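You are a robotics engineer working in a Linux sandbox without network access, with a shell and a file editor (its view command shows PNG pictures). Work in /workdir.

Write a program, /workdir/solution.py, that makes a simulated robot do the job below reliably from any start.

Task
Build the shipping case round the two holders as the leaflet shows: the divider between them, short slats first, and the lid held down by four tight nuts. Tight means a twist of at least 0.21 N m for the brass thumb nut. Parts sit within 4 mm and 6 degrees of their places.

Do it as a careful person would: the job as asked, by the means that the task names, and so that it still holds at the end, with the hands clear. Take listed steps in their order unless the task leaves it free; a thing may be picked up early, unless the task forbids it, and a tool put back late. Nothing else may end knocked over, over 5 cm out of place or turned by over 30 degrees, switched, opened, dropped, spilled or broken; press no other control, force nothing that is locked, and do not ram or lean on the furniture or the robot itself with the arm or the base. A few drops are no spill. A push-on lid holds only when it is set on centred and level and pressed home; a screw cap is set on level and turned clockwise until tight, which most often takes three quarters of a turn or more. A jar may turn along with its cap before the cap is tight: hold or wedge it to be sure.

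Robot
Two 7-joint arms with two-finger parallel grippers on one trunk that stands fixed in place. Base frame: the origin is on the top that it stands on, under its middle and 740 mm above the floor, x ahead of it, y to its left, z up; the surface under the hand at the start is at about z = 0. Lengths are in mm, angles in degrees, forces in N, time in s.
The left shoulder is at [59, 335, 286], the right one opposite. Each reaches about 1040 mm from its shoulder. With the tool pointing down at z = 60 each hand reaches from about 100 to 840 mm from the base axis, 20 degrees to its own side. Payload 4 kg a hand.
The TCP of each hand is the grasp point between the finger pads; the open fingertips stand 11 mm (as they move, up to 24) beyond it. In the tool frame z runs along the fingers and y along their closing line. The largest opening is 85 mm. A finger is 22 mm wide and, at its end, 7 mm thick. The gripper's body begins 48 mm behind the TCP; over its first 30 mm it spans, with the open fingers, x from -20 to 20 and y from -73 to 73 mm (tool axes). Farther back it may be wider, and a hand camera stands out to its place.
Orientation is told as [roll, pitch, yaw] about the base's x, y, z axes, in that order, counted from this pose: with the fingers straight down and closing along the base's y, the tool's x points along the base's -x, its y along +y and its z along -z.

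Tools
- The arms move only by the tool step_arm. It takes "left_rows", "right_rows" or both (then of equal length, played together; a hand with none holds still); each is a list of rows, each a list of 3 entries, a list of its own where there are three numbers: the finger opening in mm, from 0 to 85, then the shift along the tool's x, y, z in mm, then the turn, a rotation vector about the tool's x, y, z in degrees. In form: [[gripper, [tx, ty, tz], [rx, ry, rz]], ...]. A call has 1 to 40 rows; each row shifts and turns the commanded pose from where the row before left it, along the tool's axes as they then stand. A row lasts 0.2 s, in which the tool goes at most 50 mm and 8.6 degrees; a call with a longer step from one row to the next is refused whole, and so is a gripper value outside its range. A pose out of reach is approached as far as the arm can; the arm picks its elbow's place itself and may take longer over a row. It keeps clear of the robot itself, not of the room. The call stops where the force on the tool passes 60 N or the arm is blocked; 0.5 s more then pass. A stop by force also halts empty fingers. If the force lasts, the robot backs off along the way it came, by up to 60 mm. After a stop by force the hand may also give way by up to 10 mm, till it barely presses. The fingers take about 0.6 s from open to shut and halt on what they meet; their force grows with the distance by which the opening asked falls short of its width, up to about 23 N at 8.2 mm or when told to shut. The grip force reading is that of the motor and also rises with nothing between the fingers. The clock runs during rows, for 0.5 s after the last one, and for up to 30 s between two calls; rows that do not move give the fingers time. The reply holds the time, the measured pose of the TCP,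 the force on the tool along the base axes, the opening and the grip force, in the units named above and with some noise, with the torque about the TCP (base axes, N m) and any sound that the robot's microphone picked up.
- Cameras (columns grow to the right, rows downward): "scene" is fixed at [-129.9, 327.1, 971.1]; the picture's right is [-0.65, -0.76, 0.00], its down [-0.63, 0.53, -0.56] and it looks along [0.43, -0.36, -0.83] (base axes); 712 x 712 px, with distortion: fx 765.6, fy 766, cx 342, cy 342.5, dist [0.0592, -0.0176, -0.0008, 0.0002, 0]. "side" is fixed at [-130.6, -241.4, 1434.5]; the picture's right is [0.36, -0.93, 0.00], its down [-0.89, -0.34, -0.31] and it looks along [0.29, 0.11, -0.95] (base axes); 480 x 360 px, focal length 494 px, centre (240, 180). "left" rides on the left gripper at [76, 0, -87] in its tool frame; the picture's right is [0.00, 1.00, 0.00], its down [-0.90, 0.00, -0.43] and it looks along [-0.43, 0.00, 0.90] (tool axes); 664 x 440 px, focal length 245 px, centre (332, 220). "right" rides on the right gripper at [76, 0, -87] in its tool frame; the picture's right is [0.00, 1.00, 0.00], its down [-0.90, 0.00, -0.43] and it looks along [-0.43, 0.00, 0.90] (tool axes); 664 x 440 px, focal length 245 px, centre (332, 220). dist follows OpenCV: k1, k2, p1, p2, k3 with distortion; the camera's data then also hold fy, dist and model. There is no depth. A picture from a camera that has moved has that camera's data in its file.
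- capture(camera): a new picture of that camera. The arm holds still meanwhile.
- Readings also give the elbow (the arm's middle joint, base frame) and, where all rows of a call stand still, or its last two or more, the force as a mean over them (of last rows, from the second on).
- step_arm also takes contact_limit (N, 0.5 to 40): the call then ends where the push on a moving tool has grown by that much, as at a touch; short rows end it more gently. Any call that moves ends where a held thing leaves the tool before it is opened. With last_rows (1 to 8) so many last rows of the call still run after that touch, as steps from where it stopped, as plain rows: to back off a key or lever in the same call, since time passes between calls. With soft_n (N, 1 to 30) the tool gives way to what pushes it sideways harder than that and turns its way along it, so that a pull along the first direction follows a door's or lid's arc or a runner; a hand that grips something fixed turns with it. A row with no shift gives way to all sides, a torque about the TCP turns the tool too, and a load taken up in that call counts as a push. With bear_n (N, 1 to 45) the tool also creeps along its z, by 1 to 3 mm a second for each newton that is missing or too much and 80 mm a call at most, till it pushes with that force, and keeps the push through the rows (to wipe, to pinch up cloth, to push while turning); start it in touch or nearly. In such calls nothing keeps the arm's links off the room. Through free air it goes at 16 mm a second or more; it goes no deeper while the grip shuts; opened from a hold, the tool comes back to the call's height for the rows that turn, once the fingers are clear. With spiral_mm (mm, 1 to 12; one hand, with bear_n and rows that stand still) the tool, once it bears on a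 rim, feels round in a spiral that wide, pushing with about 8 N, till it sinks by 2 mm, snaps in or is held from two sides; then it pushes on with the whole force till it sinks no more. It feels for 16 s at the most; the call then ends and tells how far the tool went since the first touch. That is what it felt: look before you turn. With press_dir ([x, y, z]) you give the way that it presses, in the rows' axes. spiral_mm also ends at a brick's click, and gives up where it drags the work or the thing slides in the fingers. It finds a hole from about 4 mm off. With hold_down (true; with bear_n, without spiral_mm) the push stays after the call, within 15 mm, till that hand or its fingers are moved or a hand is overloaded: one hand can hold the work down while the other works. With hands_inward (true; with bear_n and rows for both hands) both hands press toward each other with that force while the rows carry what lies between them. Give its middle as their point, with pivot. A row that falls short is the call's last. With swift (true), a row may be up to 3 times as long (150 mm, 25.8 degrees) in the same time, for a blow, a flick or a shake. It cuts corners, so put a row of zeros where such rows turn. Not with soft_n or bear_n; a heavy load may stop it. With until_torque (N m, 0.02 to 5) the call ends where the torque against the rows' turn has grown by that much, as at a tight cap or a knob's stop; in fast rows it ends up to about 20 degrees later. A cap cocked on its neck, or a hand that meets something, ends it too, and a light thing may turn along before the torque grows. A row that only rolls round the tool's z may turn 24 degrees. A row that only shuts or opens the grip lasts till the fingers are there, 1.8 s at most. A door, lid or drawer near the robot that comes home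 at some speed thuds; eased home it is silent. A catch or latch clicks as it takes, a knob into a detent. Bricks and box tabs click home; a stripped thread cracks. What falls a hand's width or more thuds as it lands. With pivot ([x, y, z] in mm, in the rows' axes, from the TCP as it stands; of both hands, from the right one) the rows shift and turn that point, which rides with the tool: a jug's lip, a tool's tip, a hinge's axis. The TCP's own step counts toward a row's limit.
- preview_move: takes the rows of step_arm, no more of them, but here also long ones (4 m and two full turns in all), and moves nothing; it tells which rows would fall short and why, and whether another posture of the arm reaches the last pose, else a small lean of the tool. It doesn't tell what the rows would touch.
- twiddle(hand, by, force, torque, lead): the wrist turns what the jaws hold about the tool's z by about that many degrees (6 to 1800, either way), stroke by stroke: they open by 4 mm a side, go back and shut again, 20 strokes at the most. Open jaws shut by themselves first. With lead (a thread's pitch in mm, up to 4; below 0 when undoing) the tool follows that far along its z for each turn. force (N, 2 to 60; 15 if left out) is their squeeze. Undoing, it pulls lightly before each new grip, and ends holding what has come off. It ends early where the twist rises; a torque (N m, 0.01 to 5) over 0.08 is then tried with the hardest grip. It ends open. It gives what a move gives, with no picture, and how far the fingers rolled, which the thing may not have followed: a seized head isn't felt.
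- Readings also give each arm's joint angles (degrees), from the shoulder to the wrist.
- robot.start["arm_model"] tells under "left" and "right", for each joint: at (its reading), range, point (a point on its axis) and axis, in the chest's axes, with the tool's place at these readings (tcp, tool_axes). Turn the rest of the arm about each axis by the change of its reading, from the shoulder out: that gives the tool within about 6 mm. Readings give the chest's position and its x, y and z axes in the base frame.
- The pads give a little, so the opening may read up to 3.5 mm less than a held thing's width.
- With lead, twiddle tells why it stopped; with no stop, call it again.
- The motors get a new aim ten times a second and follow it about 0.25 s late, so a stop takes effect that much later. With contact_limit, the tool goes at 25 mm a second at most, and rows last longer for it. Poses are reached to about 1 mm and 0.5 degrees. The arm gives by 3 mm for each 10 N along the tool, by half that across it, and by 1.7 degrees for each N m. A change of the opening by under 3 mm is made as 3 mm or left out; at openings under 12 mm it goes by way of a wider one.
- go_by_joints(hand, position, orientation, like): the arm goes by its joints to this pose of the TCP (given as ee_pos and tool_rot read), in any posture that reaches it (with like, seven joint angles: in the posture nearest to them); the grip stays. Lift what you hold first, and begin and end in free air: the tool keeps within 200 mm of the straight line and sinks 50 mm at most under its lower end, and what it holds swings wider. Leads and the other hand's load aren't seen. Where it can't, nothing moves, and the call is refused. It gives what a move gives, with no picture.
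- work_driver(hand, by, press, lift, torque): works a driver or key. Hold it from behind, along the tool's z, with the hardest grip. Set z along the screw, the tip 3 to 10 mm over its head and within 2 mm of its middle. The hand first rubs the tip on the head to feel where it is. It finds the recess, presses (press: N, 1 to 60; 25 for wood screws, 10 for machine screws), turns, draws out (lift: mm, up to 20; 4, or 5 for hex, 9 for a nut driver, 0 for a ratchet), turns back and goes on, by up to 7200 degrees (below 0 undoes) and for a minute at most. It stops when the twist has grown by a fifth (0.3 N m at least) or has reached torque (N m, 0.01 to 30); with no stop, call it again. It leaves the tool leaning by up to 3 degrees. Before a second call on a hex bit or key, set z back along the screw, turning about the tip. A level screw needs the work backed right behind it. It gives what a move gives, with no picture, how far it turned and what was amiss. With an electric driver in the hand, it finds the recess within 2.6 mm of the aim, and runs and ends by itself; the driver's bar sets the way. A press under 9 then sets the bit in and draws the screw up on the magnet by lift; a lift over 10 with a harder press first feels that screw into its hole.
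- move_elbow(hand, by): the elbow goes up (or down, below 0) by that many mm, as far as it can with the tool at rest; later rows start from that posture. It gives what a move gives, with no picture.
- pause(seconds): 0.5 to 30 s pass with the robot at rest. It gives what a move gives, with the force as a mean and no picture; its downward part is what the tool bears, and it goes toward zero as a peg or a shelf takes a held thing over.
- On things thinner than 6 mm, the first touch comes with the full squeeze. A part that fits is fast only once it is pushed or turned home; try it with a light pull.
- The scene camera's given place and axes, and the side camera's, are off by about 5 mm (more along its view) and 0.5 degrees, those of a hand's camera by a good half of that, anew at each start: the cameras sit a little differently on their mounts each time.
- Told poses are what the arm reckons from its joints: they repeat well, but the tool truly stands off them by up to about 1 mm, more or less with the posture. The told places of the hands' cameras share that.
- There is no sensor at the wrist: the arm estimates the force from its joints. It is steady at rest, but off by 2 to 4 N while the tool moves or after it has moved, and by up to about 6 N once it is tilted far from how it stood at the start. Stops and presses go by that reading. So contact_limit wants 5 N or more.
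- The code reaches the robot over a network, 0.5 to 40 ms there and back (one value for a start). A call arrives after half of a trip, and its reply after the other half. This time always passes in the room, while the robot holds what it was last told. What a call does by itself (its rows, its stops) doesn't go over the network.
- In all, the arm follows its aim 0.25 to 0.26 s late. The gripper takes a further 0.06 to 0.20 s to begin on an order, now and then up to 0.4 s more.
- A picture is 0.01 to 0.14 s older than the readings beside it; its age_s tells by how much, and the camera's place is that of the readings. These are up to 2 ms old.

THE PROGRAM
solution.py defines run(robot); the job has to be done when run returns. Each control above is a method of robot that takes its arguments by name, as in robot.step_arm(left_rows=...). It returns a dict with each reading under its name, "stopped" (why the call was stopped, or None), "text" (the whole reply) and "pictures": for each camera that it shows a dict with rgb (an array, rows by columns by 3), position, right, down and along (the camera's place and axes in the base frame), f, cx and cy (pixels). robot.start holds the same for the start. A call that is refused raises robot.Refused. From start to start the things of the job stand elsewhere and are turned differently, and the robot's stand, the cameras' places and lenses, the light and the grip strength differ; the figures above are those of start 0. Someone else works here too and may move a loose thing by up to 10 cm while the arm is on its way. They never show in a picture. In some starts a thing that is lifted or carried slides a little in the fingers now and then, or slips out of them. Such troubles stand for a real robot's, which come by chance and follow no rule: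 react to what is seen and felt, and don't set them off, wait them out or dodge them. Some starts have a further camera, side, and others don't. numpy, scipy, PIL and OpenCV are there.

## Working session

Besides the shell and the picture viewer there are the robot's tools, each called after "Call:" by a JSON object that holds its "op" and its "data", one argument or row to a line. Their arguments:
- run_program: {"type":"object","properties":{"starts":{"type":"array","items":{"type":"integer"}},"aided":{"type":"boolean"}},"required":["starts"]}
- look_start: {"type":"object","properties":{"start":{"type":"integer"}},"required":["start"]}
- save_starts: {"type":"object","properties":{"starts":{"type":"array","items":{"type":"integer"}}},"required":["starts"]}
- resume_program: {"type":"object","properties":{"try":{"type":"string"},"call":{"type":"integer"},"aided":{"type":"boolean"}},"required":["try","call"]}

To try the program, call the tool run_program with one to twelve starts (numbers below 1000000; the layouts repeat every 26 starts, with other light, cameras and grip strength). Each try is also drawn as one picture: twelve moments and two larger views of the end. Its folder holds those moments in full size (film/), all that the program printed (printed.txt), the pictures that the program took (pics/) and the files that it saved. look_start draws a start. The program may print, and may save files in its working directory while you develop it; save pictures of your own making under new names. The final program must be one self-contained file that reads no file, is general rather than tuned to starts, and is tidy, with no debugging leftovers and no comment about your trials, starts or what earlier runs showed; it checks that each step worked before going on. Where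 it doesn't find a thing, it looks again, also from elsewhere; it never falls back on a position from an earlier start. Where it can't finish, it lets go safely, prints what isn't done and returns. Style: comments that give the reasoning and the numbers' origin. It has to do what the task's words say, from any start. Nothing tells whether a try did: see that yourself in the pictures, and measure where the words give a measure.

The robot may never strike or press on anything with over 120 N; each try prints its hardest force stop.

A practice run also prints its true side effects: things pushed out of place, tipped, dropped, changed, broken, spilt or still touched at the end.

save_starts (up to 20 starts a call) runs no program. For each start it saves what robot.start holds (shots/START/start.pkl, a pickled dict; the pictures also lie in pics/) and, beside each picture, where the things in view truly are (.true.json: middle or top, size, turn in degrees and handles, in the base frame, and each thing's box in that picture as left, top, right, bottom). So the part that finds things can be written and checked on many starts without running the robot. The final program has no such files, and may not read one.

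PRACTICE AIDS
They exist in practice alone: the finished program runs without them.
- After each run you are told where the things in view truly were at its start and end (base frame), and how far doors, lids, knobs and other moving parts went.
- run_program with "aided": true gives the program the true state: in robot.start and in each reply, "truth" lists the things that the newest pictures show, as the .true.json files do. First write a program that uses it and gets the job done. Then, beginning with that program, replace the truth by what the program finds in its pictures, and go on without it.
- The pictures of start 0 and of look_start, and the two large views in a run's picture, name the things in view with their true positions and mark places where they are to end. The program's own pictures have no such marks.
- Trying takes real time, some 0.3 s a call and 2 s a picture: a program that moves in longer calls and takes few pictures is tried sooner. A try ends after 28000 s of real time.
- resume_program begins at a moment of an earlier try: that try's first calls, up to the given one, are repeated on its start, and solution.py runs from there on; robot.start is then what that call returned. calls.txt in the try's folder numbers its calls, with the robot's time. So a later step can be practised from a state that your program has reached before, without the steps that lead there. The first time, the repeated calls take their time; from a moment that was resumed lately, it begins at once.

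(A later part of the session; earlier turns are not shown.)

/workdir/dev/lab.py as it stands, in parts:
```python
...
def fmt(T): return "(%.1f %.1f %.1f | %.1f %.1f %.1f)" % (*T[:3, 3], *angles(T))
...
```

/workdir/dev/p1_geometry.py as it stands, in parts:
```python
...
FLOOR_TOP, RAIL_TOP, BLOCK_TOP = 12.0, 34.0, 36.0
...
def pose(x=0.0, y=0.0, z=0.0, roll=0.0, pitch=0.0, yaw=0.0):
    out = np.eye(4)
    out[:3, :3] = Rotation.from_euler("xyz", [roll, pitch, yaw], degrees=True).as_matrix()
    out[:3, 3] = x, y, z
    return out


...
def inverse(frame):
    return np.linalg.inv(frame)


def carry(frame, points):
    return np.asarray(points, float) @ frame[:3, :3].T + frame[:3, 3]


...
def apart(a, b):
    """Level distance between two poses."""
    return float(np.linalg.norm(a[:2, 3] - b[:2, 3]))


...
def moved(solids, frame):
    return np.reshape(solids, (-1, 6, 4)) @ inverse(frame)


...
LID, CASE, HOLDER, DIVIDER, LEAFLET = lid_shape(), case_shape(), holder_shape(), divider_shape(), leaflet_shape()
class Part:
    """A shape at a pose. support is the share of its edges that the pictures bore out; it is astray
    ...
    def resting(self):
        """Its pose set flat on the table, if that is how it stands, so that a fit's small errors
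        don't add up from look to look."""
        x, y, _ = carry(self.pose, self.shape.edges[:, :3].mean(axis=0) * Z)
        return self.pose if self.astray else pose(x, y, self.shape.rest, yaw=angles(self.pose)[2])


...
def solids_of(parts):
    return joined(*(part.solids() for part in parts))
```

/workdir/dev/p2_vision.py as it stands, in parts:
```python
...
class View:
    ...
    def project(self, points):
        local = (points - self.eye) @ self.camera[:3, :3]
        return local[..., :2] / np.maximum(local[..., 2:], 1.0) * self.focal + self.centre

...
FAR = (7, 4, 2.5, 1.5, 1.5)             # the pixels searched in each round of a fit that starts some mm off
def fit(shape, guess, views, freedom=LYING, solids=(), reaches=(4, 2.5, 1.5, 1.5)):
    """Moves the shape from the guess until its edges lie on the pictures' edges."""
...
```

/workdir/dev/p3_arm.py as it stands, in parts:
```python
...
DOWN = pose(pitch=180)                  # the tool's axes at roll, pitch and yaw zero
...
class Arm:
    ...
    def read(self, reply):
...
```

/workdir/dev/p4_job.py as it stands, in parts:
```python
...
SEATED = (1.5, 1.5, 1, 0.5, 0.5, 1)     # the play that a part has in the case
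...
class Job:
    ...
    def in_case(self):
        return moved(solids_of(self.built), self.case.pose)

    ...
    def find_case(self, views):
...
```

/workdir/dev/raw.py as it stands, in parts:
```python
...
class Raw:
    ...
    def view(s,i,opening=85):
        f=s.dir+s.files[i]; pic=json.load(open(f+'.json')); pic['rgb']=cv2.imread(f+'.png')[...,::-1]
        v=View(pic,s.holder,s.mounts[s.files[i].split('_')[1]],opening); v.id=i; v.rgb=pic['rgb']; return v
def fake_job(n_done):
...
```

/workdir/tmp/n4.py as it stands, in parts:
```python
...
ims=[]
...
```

View /workdir/runs/053_start154/film.png

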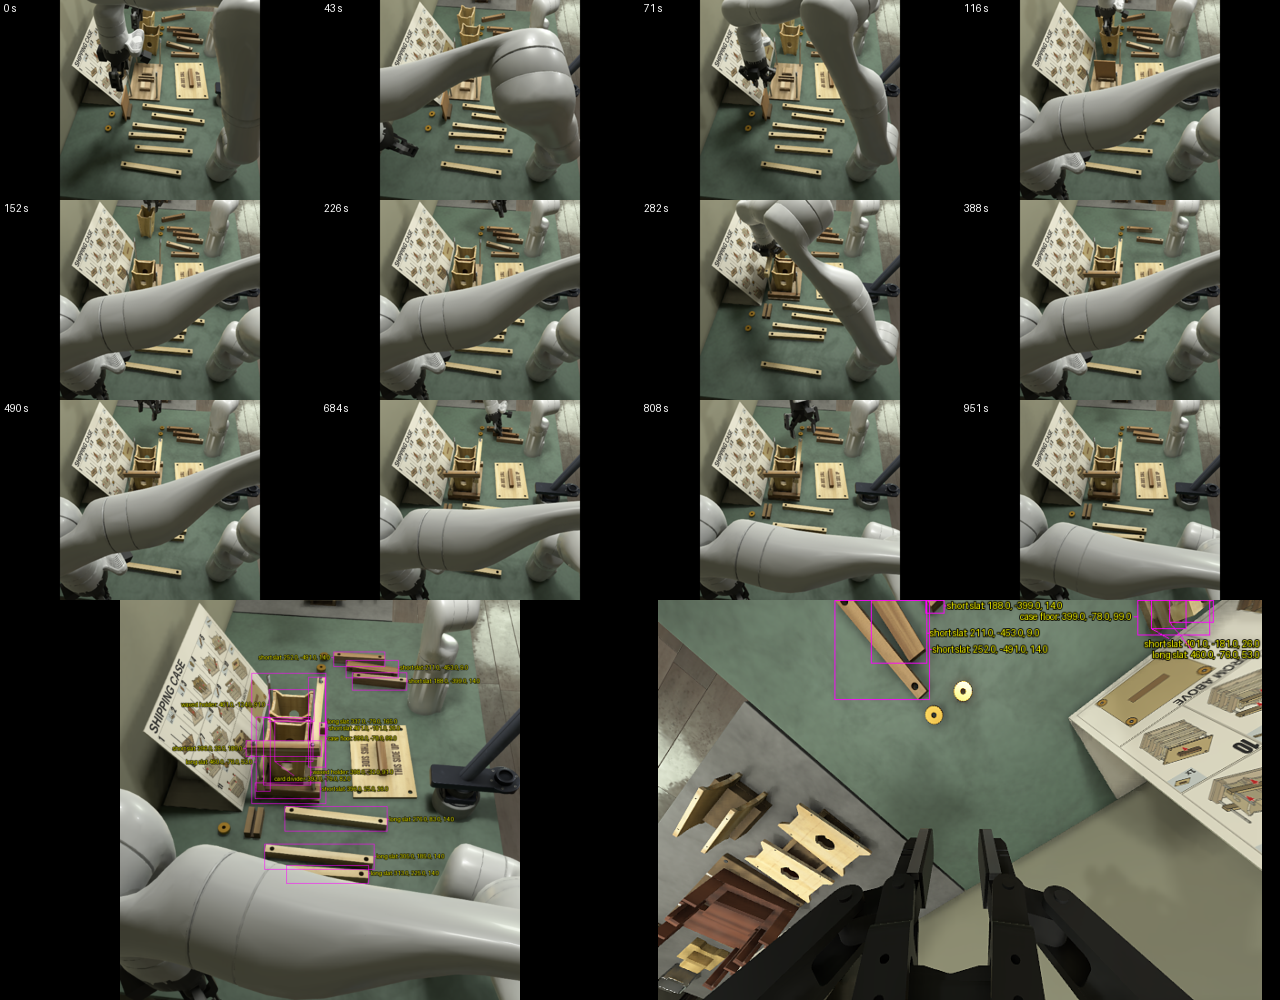

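View /workdir/runs/053_start156/film.png

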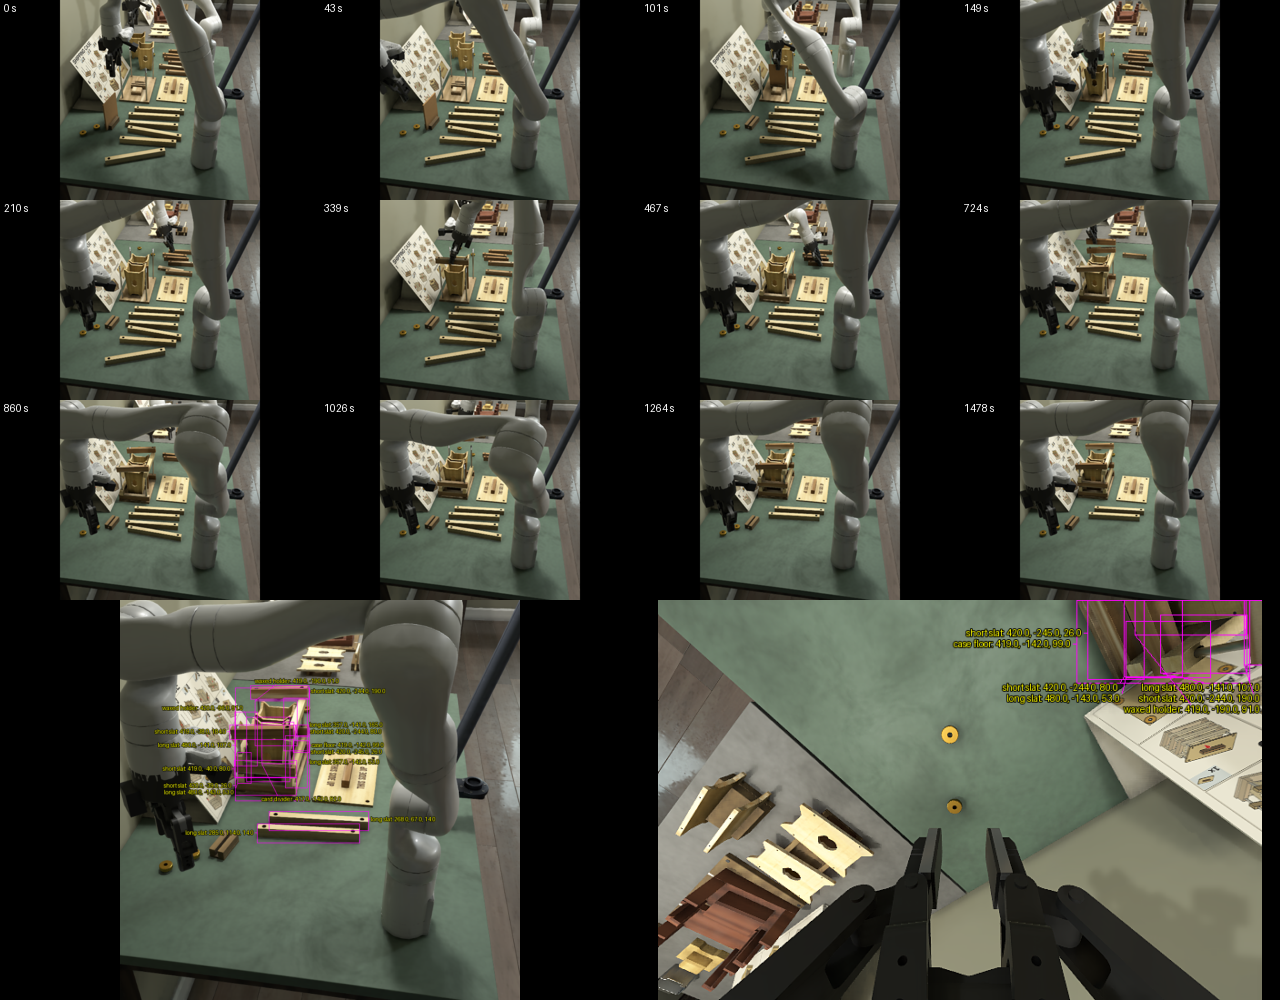

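```bash
cd /workdir && ls keep/053_start154 keep/053_start154/film | head -40; cat > tmp/dv.py <<'EOF'
exec(open('/workdir/dev/raw.py').read())
name=sys.argv[1]; lo,hi=int(sys.argv[2]),int(sys.argv[3])
R=Raw(name)
job=fake_job(0); job.find_case([R.view(i) for i in R.ids[6:12]]); print('case',fmt(job.case.pose))
case=job.case.resting()
if len(sys.argv)>4: case=pose(*map(float,sys.argv[4:6]),yaw=float(sys.argv[6]))
job=fake_job(3); job.case=Part(CASE,case)
for i in R.ids:
    if not lo<=i<=hi: continue
    v=R.view(i,20)
    if apart(v.tool,case)>230: continue
    c=fit(CASE,case,[v],solids=job.in_case(),reaches=FAR)
    hold=moved(solids_of(job.built[1:]),case) if i>110 else ()
    best=max((fit(DIVIDER,c.pose@pose(dx,0,FLOOR_TOP,roll=r),[v],SEATED,hold) for dx in (-6,-3,0,3,6) for r in (-3,-1.5,0,1.5,3)),key=lambda p:p.support)
    print(i,R.files[i][4:],'tool',fmt(v.tool@DOWN),'case %.2f'%c.support,fmt(c.pose),'div',fmt(inverse(c.pose)@best.pose),'%.2f'%best.support)
EOF
python3 tmp/dv.py 053_start154 55 330
```

```text
keep/053_start154:
calls.txt
film
film.png
pics
printed.txt
solution.py

keep/053_start154/film:
00_0s.png
01_43s.png
02_71s.png
03_116s.png
04_152s.png
05_226s.png
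06_282s.png
07_388s.png
08_490s.png
09_684s.png
10_808s.png
11_951s.png
case (398.5 -77.6 -0.4 | 0.0 0.0 1.6)
58 left tool (461.7 112.4 144.1 | -0.2 0.1 91.8) case 0.91 (398.9 -77.6 0.2 | -0.2 -0.0 1.6) div (-6.0 0.0 12.0 | -3.0 0.0 0.0) 0.00
62 left tool (462.4 112.7 355.6 | -0.2 0.0 91.8) case 0.73 (398.0 -77.7 -0.7 | -0.1 -0.2 1.5) div (-6.2 0.2 12.0 | -0.0 -0.0 -0.1) 0.42
66 left tool (351.3 -77.8 370.7 | -0.1 0.3 -178.4) case 0.74 (398.3 -77.3 -0.0 | 0.0 0.1 1.6) div (-3.2 1.4 12.0 | 1.1 -0.1 0.4) 0.65
69 left tool (400.5 -76.4 355.3 | -0.1 0.4 -178.0) case 0.74 (398.5 -77.2 0.1 | 0.1 0.0 1.6) div (-6.6 0.3 12.0 | -1.5 -0.2 -1.2) 0.57
73 left tool (401.0 -76.3 188.6 | -0.2 0.3 -178.5) case 0.80 (398.4 -77.4 0.5 | 0.1 0.0 1.6) div (3.4 0.1 12.0 | 3.0 0.1 -1.3) 0.51
79 left tool (400.5 -77.0 150.5 | 0.2 0.6 -178.0) case 0.70 (398.1 -77.5 -0.3 | -0.0 0.1 1.6) div (-0.0 -0.2 12.6 | -0.0 0.3 0.3) 0.85
83 left tool (400.8 -76.2 241.7 | 0.2 0.6 -178.0) case 0.77 (398.2 -77.4 0.3 | 0.0 0.0 1.6) div (-2.5 -0.8 12.0 | 0.1 0.1 0.2) 0.88
88 right tool (407.9 -259.5 231.2 | -3.9 0.2 -3.1) case 0.91 (399.4 -77.4 -0.6 | -0.0 -0.0 1.6) div (1.9 -0.2 11.8 | 0.1 0.1 0.5) 0.79
92 right tool (406.8 -258.5 181.7 | -3.9 0.2 -2.7) case 0.96 (399.4 -77.4 -0.7 | -0.1 -0.0 1.6) div (2.2 0.3 12.1 | 0.3 0.0 0.1) 0.79
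95 right tool (407.4 -262.2 139.9 | -3.3 -0.1 -2.8) case 0.78 (399.1 -77.2 -0.5 | 0.1 0.1 1.6) div (0.9 -0.7 12.0 | 0.1 0.1 -0.3) 0.74
100 right tool (408.1 -261.9 356.9 | -3.2 -0.1 -3.3) case 0.80 (399.2 -77.8 -0.5 | -0.0 -0.1 1.6) div (2.0 -0.1 11.8 | 0.1 -0.2 0.3) 0.97
103 right tool (497.4 -144.7 371.3 | -4.0 -0.5 1.3) case 0.77 (398.6 -77.6 -0.4 | 0.1 0.1 1.6) div (3.4 -0.4 12.0 | 0.2 -0.5 0.3) 0.95
106 right tool (398.8 4.5 356.6 | -3.7 -0.1 1.4) case 0.65 (398.8 -77.4 -0.4 | -0.0 0.0 1.6) div (2.1 -0.7 12.0 | 0.1 -0.1 0.5) 0.33
110 right tool (399.7 4.7 193.4 | -3.7 -0.6 1.3) case 0.65 (398.8 -77.5 -0.3 | 0.0 0.0 1.6) div (2.9 -0.3 12.3 | 0.2 -0.2 0.8) 0.28
116 right tool (399.7 5.3 151.6 | -3.9 -0.1 1.3) case 0.70 (399.2 -77.5 -0.5 | -0.0 0.0 1.6) div (2.5 0.1 11.8 | -0.0 -0.1 0.6) 0.82
121 right tool (399.4 4.9 242.3 | -3.9 -0.1 1.3) case 0.72 (399.1 -77.2 -0.4 | 0.0 -0.1 1.6) div (0.7 -0.5 12.2 | 0.0 0.5 0.3) 0.67
139 right tool (505.7 -10.2 425.0 | 3.9 0.5 1.5) case 0.63 (399.0 -77.3 -0.3 | 0.0 0.1 1.6) div (-0.5 0.7 11.9 | -3.2 -0.1 0.1) 0.93
142 right tool (404.1 -159.1 357.6 | 3.9 0.3 2.0) case 0.62 (399.2 -77.4 -0.8 | 0.1 0.0 1.6) div (1.8 0.5 12.0 | 2.9 -0.2 -0.2) 0.43
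146 right tool (402.7 -161.8 190.7 | 3.8 0.4 1.5) case 0.68 (399.1 -77.1 -0.1 | 0.1 -0.0 1.7) div (2.0 0.4 12.0 | 2.8 -0.5 -0.2) 0.73
152 right tool (403.9 -159.3 152.9 | 3.9 0.2 1.9) case 0.89 (399.4 -77.3 -0.3 | 0.0 -0.1 1.7) div (1.9 -0.7 11.6 | 1.6 -0.3 -0.2) 0.84
157 right tool (403.0 -159.2 242.2 | 3.9 0.2 1.9) case 0.71 (399.4 -77.3 -0.3 | 0.1 0.0 1.7) div (3.1 1.4 12.3 | -1.7 0.5 0.5) 0.70
175 right tool (288.3 -24.7 260.8 | -0.2 20.1 -178.3) case 0.68 (399.0 -77.8 -0.3 | -0.0 -0.1 1.7) div (1.0 0.6 11.9 | -3.2 -0.4 0.1) 1.00
178 right tool (389.7 25.4 246.1 | 0.0 20.2 -178.4) case 0.31 (398.6 -77.7 -0.5 | 0.1 -0.0 1.6) div (-0.4 2.3 11.5 | -2.1 -0.2 -0.1) 0.94
183 right tool (389.6 24.6 198.4 | 0.0 20.2 -177.9) case 0.36 (398.6 -77.9 -0.6 | -0.0 0.1 1.6) div (-6.0 -0.3 12.1 | 0.1 0.0 0.2) 1.00
187 right tool (389.2 24.8 242.9 | 0.0 20.1 -177.9) case 0.65 (398.8 -77.4 -0.1 | 0.0 0.0 1.6) div (-0.5 2.1 11.5 | -2.1 -0.3 -0.1) 0.88
205 right tool (458.7 -231.2 260.2 | -0.1 20.2 1.4) case 0.73 (399.1 -76.9 -0.1 | 0.1 0.0 1.6) div (-2.4 -0.7 11.7 | -2.8 0.1 0.3) 1.00
208 right tool (409.0 -180.0 245.6 | 0.3 20.2 1.5) case 0.34 (399.3 -77.3 -0.2 | 0.1 0.0 1.7) div (0.6 -2.0 11.5 | 2.1 0.6 0.3) 0.96
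213 right tool (408.7 -180.2 198.2 | 0.2 20.1 1.6) case 0.32 (399.3 -77.7 0.2 | 0.0 -0.0 1.6) div (3.0 -0.1 12.0 | 0.0 -0.0 0.3) 1.00
217 right tool (408.9 -180.4 242.7 | 0.2 20.1 1.6) case 0.68 (399.1 -77.0 -0.2 | 0.2 -0.1 1.6) div (0.9 -2.0 11.5 | 2.1 0.7 0.4) 0.96
237 left tool (411.3 28.9 317.6 | -0.1 20.1 91.6) case 0.65 (398.3 -77.6 -0.4 | -0.1 0.2 1.5) div (0.8 0.1 11.9 | -0.0 0.2 0.5) 0.55
240 left tool (461.0 -71.7 247.1 | -0.1 20.1 91.6) case 0.29 (400.8 -78.4 -0.2 | 0.1 -0.1 0.3) div (7.6 -0.3 12.0 | 3.1 0.4 0.2) 0.69
247 left tool (461.2 -71.9 199.0 | -0.1 20.1 91.5) case 0.30 (403.2 -78.8 1.2 | -0.1 -0.0 -0.1) div (6.4 -0.5 11.9 | 1.6 0.0 2.1) 0.81
251 left tool (460.8 -71.9 244.5 | 0.4 20.2 91.7) case 0.65 (398.5 -77.4 0.1 | 0.0 0.1 1.5) div (-7.6 -1.4 11.9 | 3.0 -0.1 -0.2) 0.81
269 left tool (387.2 24.6 317.2 | 0.2 20.1 91.1) case 0.64 (398.5 -76.9 -0.1 | 0.1 0.0 1.6) div (-1.3 0.8 11.8 | -1.7 0.4 0.0) 0.58
272 left tool (336.8 -74.9 248.0 | -0.2 20.0 91.3) case 0.20 (399.0 -77.1 -0.2 | 0.1 -0.0 1.6) div (-1.0 -1.0 11.9 | 3.3 -0.3 0.5) 0.84
278 left tool (337.5 -75.4 199.5 | 0.2 19.8 91.8) case 0.33 (398.8 -77.0 0.1 | 0.1 -0.1 1.7) div (-5.6 -1.4 11.9 | 1.9 -0.0 -0.4) 0.68
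282 left tool (336.8 -75.5 243.9 | 0.2 19.7 91.3) case 0.33 (394.1 -78.5 0.9 | -0.1 0.6 2.7) div (4.5 0.4 11.8 | -0.1 -0.2 -0.8) 0.71
300 right tool (336.4 -24.0 261.6 | -0.2 26.8 -178.6) case 0.60 (398.0 -78.0 0.1 | -0.1 0.2 1.6) div (-0.4 -0.2 11.9 | 0.1 -0.1 -0.2) 0.84
303 right tool (387.2 24.9 246.7 | 0.1 27.4 -178.4) case 0.41 (399.7 -77.0 0.0 | 0.3 -0.3 1.5) div (1.0 0.8 11.9 | 2.8 0.2 -0.2) 0.95
309 right tool (387.3 25.1 200.8 | -0.3 27.1 -178.1) case 0.41 (401.0 -77.2 0.3 | 0.1 -0.8 1.6) div (-6.0 -1.2 12.3 | 0.3 0.0 0.1) 1.00
313 right tool (386.4 24.9 240.1 | -0.3 27.4 -178.1) case 0.44 (400.1 -79.4 -0.5 | -0.4 -0.4 1.5) div (4.6 -0.9 12.2 | 0.3 0.4 0.1) 1.00
316 right tool (346.7 24.8 280.3 | -0.4 27.5 -178.5) case 0.37 (399.3 -81.2 -1.9 | -0.9 0.1 1.3) div (-1.9 -0.3 12.0 | 3.1 -0.5 0.2) 1.00
```

```bash
cd /workdir && cat > tmp/dv2.py <<'EOF'
exec(open('/workdir/dev/raw.py').read())
name=sys.argv[1]; ids=list(map(int,sys.argv[2].split(',')))
R=Raw(name)
case=pose(*map(float,sys.argv[3:5]),yaw=float(sys.argv[5])); ims=[]
for i in ids:
    v=R.view(i,20)
    top=carry(case,[(-50,-3,152),(50,-3,152),(50,3,152),(-50,3,152)])
    px=v.project(np.vstack([top,carry(case,[(x,y,152) for x in (-72,72) for y in (-25,25)])]))
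    c=(px.max(0)+px.min(0))/2; h=max(np.ptp(px,axis=0))/2; s=200/h
    M=np.array([[s,0,200-s*c[0]],[0,s,200-s*c[1]]])
    im=cv2.warpAffine(np.ascontiguousarray(v.rgb[...,::-1]),M,(400,400),flags=cv2.INTER_CUBIC)
    for p in px[:4]: cv2.circle(im,tuple(np.round(M@np.r_[p,1]).astype(int)),2,(255,0,255),-1)
    cv2.putText(im,str(i),(5,20),0,.6,(255,255,0),2); ims.append(im)
while len(ims)%4: ims.append(ims[0]*0)
cv2.imwrite('/workdir/tmp/o.png',np.vstack([np.hstack(ims[k:k+4]) for k in range(0,len(ims),4)]))
EOF
python3 tmp/dv2.py 053_start154 79,83,103,121,157,175,217,237,251,269,282,300 398.8 -77.4 1.6
```

```text
(no output)
```

View /workdir/tmp/o.png

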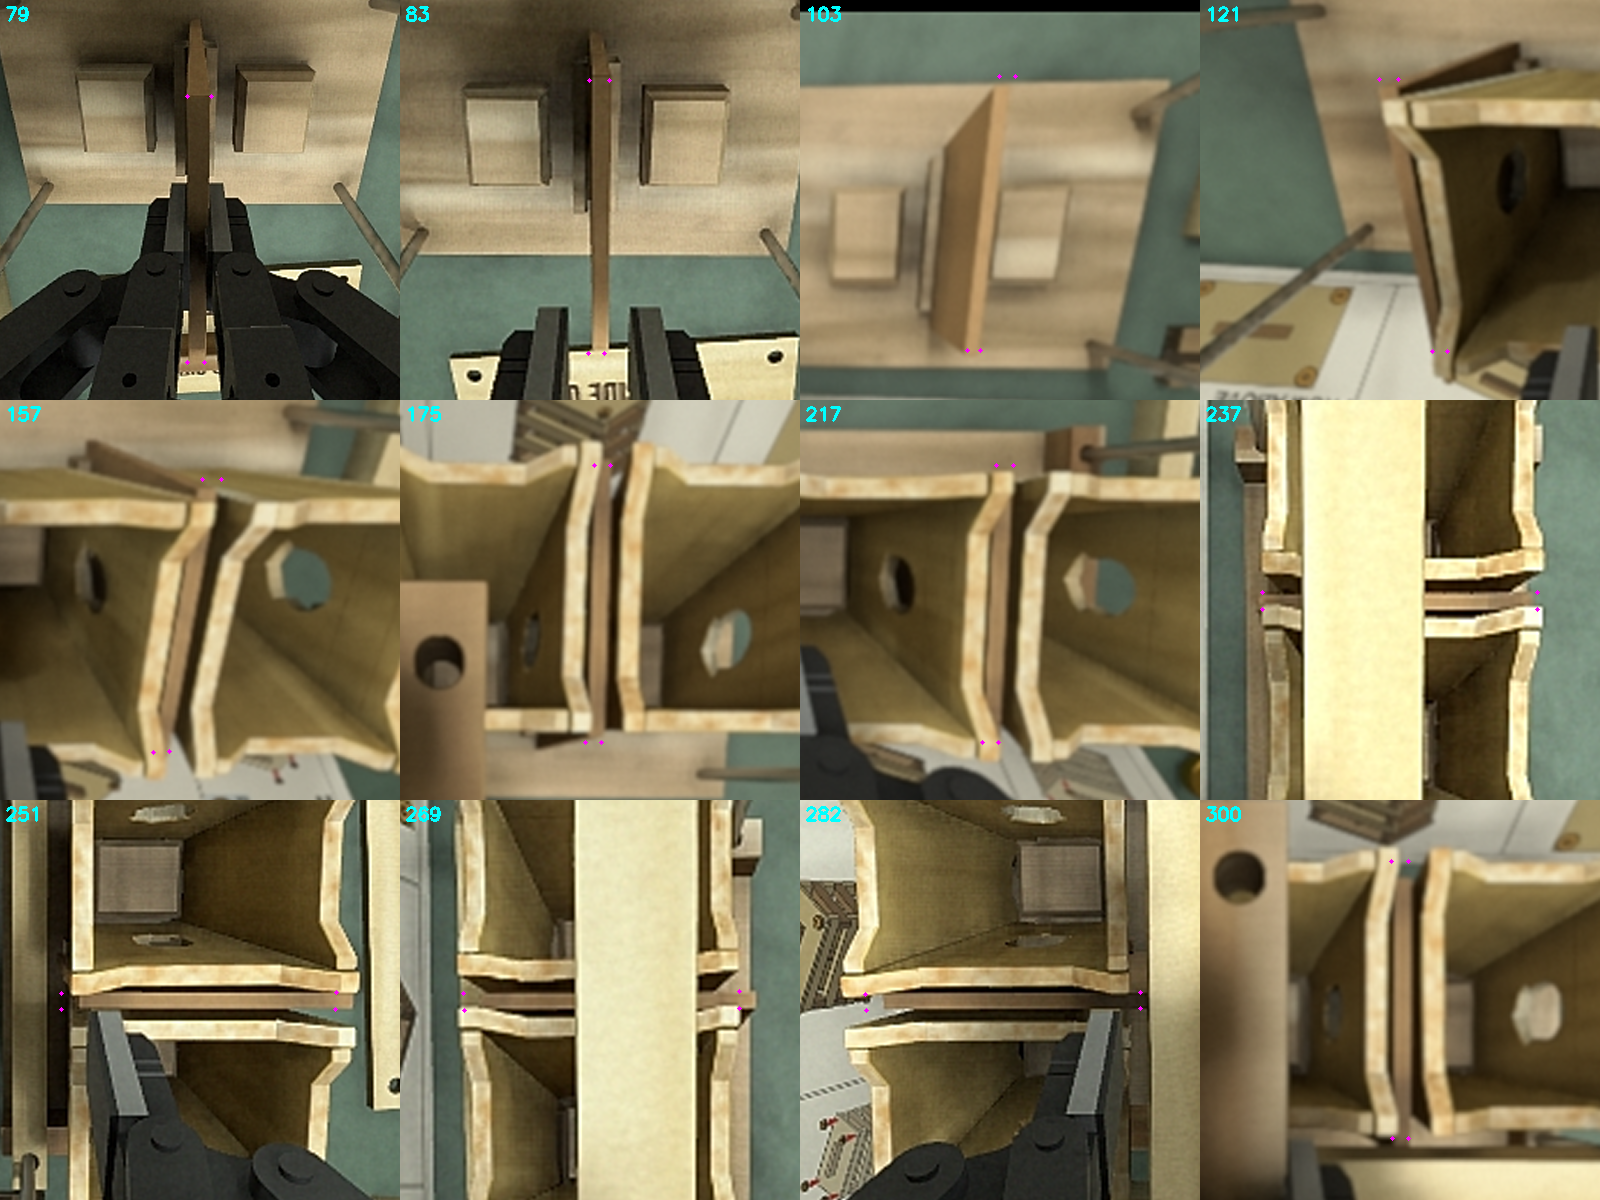

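```bash
cd /workdir && cat > tmp/dv3.py <<'EOF'
exec(open('/workdir/dev/raw.py').read())
for st in range(148,160):
    R=Raw('053_start%d'%st)
    job=fake_job(0); job.find_case([R.view(i) for i in R.ids[6:12]]); case=job.case.resting()
    rs=[i for i in R.ids[12:] if 'right' in R.files[i]][:5]
    vs=[R.view(i,20) for i in (rs[0],rs[1],rs[4])]
    c=fit(CASE,case,vs,reaches=FAR)
    best=max((fit(DIVIDER,c.pose@pose(dx,0,FLOOR_TOP,roll=r),vs,SEATED) for dx in (-3,0,3) for r in (-3,-1.5,0,1.5,3)),key=lambda p:p.support)
    print(st,rs,'case %.2f'%c.support,fmt(c.pose),'div',fmt(inverse(c.pose)@best.pose@pose(z=100)),'%.2f'%best.support)
R=Raw('053_start156')
print([(i,R.files[i][4],R.view(i).tool[:3,3].round().astype(int).tolist()) for i in R.ids[12:150]])
EOF
python3 tmp/dv3.py
```

```text
148 [111, 115, 118, 123, 126] case 0.70 (395.4 -104.6 0.4 | 0.1 -0.1 -0.6) div (-2.0 0.6 112.1 | -0.1 0.3 -0.2) 0.69
149 [94, 98, 101, 106, 109] case 0.69 (404.4 90.7 -0.2 | -0.0 0.2 -0.0) div (0.4 -0.5 112.1 | -0.6 -0.4 -0.1) 0.84
150 [91, 94, 99, 102, 106] case 0.58 (398.9 -90.0 -0.7 | -0.0 -0.0 -1.4) div (2.4 -0.0 112.1 | -0.1 -0.0 -0.2) 0.81
151 [92, 96, 99, 104, 107] case 0.66 (404.4 -10.2 -1.2 | -0.1 0.1 0.1) div (0.7 1.0 112.2 | -0.2 0.1 0.1) 0.93
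152 [90, 93, 96, 101, 105] case 0.66 (404.4 40.1 0.5 | 0.1 0.1 0.0) div (-0.8 1.0 111.2 | -1.1 -0.2 -0.2) 0.89
153 [92, 96, 99, 104, 107] case 0.66 (404.0 89.0 -1.1 | -0.1 0.2 -0.0) div (-0.0 -0.6 111.8 | 0.4 -0.1 0.4) 0.82
154 [88, 92, 95, 100, 103] case 0.71 (399.2 -77.6 -0.4 | -0.0 0.0 1.6) div (2.0 -0.6 112.4 | 0.5 -0.1 0.4) 0.82
155 [92, 95, 99, 103, 107] case 0.67 (400.8 -116.6 -1.3 | -0.1 0.2 -1.4) div (-1.4 0.1 111.9 | -0.2 -0.0 0.2) 0.95
156 [89, 92, 95, 100, 104] case 0.66 (406.6 -110.0 0.5 | -0.1 -0.2 -0.1) div (-4.1 -0.9 112.5 | 0.0 -0.1 0.2) 0.78
157 [93, 97, 100, 105, 108] case 0.70 (397.9 6.4 0.5 | 0.1 0.1 2.8) div (-0.5 -2.4 111.9 | 1.2 -0.1 0.2) 0.77
158 [93, 97, 100, 105, 108] case 0.66 (404.8 89.7 -0.0 | -0.0 0.2 0.0) div (0.2 -1.1 112.4 | 0.1 -0.4 -0.1) 0.91
159 [93, 97, 100, 105, 108] case 0.66 (400.2 -25.2 -0.4 | -0.0 0.2 1.7) div (0.7 0.4 112.0 | -0.8 -0.3 -0.1) 0.77
[(51, 'l', [467, 180, 228]), (54, 'l', [468, 180, 187]), (58, 'l', [467, 181, 144]), (62, 'l', [467, 180, 356]), (66, 'l', [455, -111, 371]), (69, 'l', [405, -110, 355]), (73, 'l', [406, -111, 188]), (79, 'l', [402, -110, 151]), (83, 'l', [404, -110, 239]), (89, 'r', [402, -305, 230]), (92, 'r', [402, -306, 183]), (95, 'r', [402, -308, 142]), (100, 'r', [402, -309, 357]), (104, 'r', [304, -129, 426]), (107, 'r', [403, -29, 357]), (111, 'r', [405, -30, 193]), (116, 'r', [406, -27, 153]), (121, 'r', [407, -28, 238]), (126, 'r', [484, -515, 241]), (129, 'r', [486, -515, 183]), (132, 'r', [486, -513, 141]), (137, 'r', [486, -514, 358]), (140, 'r', [305, -43, 428]), (144, 'r', [404, -194, 358]), (147, 'r', [404, -195, 191]), (153, 'r', [405, -194, 153]), (157, 'r', [405, -194, 242]), (161, 'r', [260, -349, 243]), (164, 'r', [260, -348, 71]), (167, 'r', [260, -348, 29]), (175, 'r', [392, -462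, 269]), (178, 'r', [493, -392, 320]), (182, 'r', [410, -423, 289]), (185, 'r', [402, -244, 260]), (188, 'r', [322, -163, 269]), (192, 'r', [473, -122, 331]), (195, 'r', [246, -351, 310]), (198, 'r', [279, -269, 311]), (202, 'r', [367, -259, 309]), (205, 'r', [419, -330, 311]), (208, 'r', [384, -410, 310]), (212, 'r', [297, -421, 310]), (216, 'r', [322, -344, 233]), (219, 'r', [321, -343, 69]), (222, 'r', [320, -341, 26]), (230, 'r', [386, -58, 338]), (233, 'l', [352, 98, 426]), (236, 'l', [344, 29, 367]), (240, 'l', [342, -1, 339]), (246, 'l', [342, -1, 339]), (249, 'l', [304, -58, 262]), (253, 'l', [402, -5, 248]), (260, 'l', [403, -7, 199]), (264, 'l', [403, -6, 245]), (269, 'r', [214, -292, 241]), (272, 'r', [215, -292, 71]), (275, 'r', [215, -292, 30]), (279, 'r', [214, -292, 246]), (282, 'r', [414, -362, 316]), (285, 'r', [415, -213, 247]), (291, 'r', [416, -212, 198]), (295, 'r', [416, -212, 242]), (299, 'l', [324, 362, 245]), (302, 'l', [324, 362, 73]), (305, 'l', [323, 362, 30]), (310, 'l', [322, 363, 249]), (313, 'l', [418, -4, 319]), (316, 'l', [468, -105, 248]), (323, 'l', [469, -105, 200]), (328, 'l', [469, -105, 243]), (331, 'l', [291, 276, 246]), (334, 'l', [290, 275, 73]), (337, 'l', [290, 275, 31]), (342, 'l', [289, 275, 247]), (346, 'l', [393, -6, 318]), (349, 'l', [344, -106, 247]), (355, 'l', [344, -106, 199]), (359, 'l', [343, -106, 244]), (363, 'r', [213, -402, 242]), (366, 'r', [212, -401, 71]), (370, 'r', [212, -402, 29]), (374, 'r', [212, -401, 245]), (377, 'r', [348, -58, 260]), (380, 'r', [397, -8, 248]), (385, 'r', [398, -8, 201]), (390, 'r', [399, -8, 242]), (393, 'r', [358, -8, 282]), (396, 'r', [219, -559, 240]), (399, 'r', [218, -558, 69]), (402, 'r', [217, -557, 27]), (406, 'r', [217, -558, 244]), (410, 'r', [353, -164, 262]), (413, 'r',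 [404, -214, 247]), (420, 'r', [404, -214, 210]), (423, 'r', [403, -214, 204]), (426, 'r', [402, -214, 200]), (430, 'r', [402, -215, 237]), (433, 'r', [363, -214, 277]), (437, 'r', [393, -462, 270]), (440, 'r', [492, -393, 319]), (443, 'r', [409, -424, 290]), (446, 'r', [401, -244, 259]), (449, 'r', [322, -163, 269]), (452, 'r', [473, -121, 330]), (456, 'r', [244, -458, 229]), (459, 'r', [244, -456, 72]), (462, 'r', [243, -458, 29]), (466, 'r', [244, -457, 246]), (469, 'r', [466, -162, 261]), (472, 'r', [413, -213, 246]), (481, 'r', [404, -493, 268]), (484, 'r', [503, -425, 321]), (487, 'r', [420, -455, 289]), (490, 'r', [411, -276, 261]), (493, 'r', [332, -195, 269]), (496, 'r', [483, -153, 330]), (501, 'l', [401, 446, 271]), (504, 'l', [502, 375, 320]), (507, 'l', [423, 406, 291]), (510, 'l', [413, 226, 261]), (513, 'l', [332, 144, 271]), (516, 'l', [480, 106, 331]), (521, 'r', [275, -457, 230]), (524, 'r', [274, -458, 71]), (527, 'r', [275, -458, 28]), (531, 'r', [274, -458, 246]), (534, 'r', [443, -163, 260]), (537, 'r', [443, -213, 245]), (543, 'r', [443, -214, 224]), (546, 'r', [443, -213, 223]), (549, 'r', [443, -212, 222]), (553, 'r', [443, -213, 247]), (556, 'r', [441, -163, 259]), (560, 'r', [440, -213, 244]), (568, 'r', [424, -444, 269]), (571, 'r', [524, -373, 320]), (574, 'r', [442, -403, 290]), (577, 'r', [432, -223, 259])]
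```

```bash
cd /workdir && cat > tmp/mg.py <<'EOF'
import cv2,glob,sys,numpy as np,os
d=sys.argv[1]; d=('/workdir/keep/' if os.path.isdir('/workdir/keep/'+d) else '/workdir/runs/')+d
ims=[]
for i in sys.argv[2].split(','):
    im=cv2.imread(glob.glob(d+'/pics/%03d_*.png'%int(i))[0]); im=cv2.resize(im,(531,352),interpolation=cv2.INTER_AREA); cv2.putText(im,i,(5,20),0,.6,(255,255,0),2); ims.append(im)
while len(ims)%3: ims.append(ims[0]*0)
cv2.imwrite('/workdir/tmp/o.png',np.vstack([np.hstack(ims[k:k+3]) for k in range(0,len(ims),3)]))
EOF
python3 tmp/mg.py 053_start156 390,393,406,413,420,423,426,430,433,449,472,493
```

```text
(no output)
```

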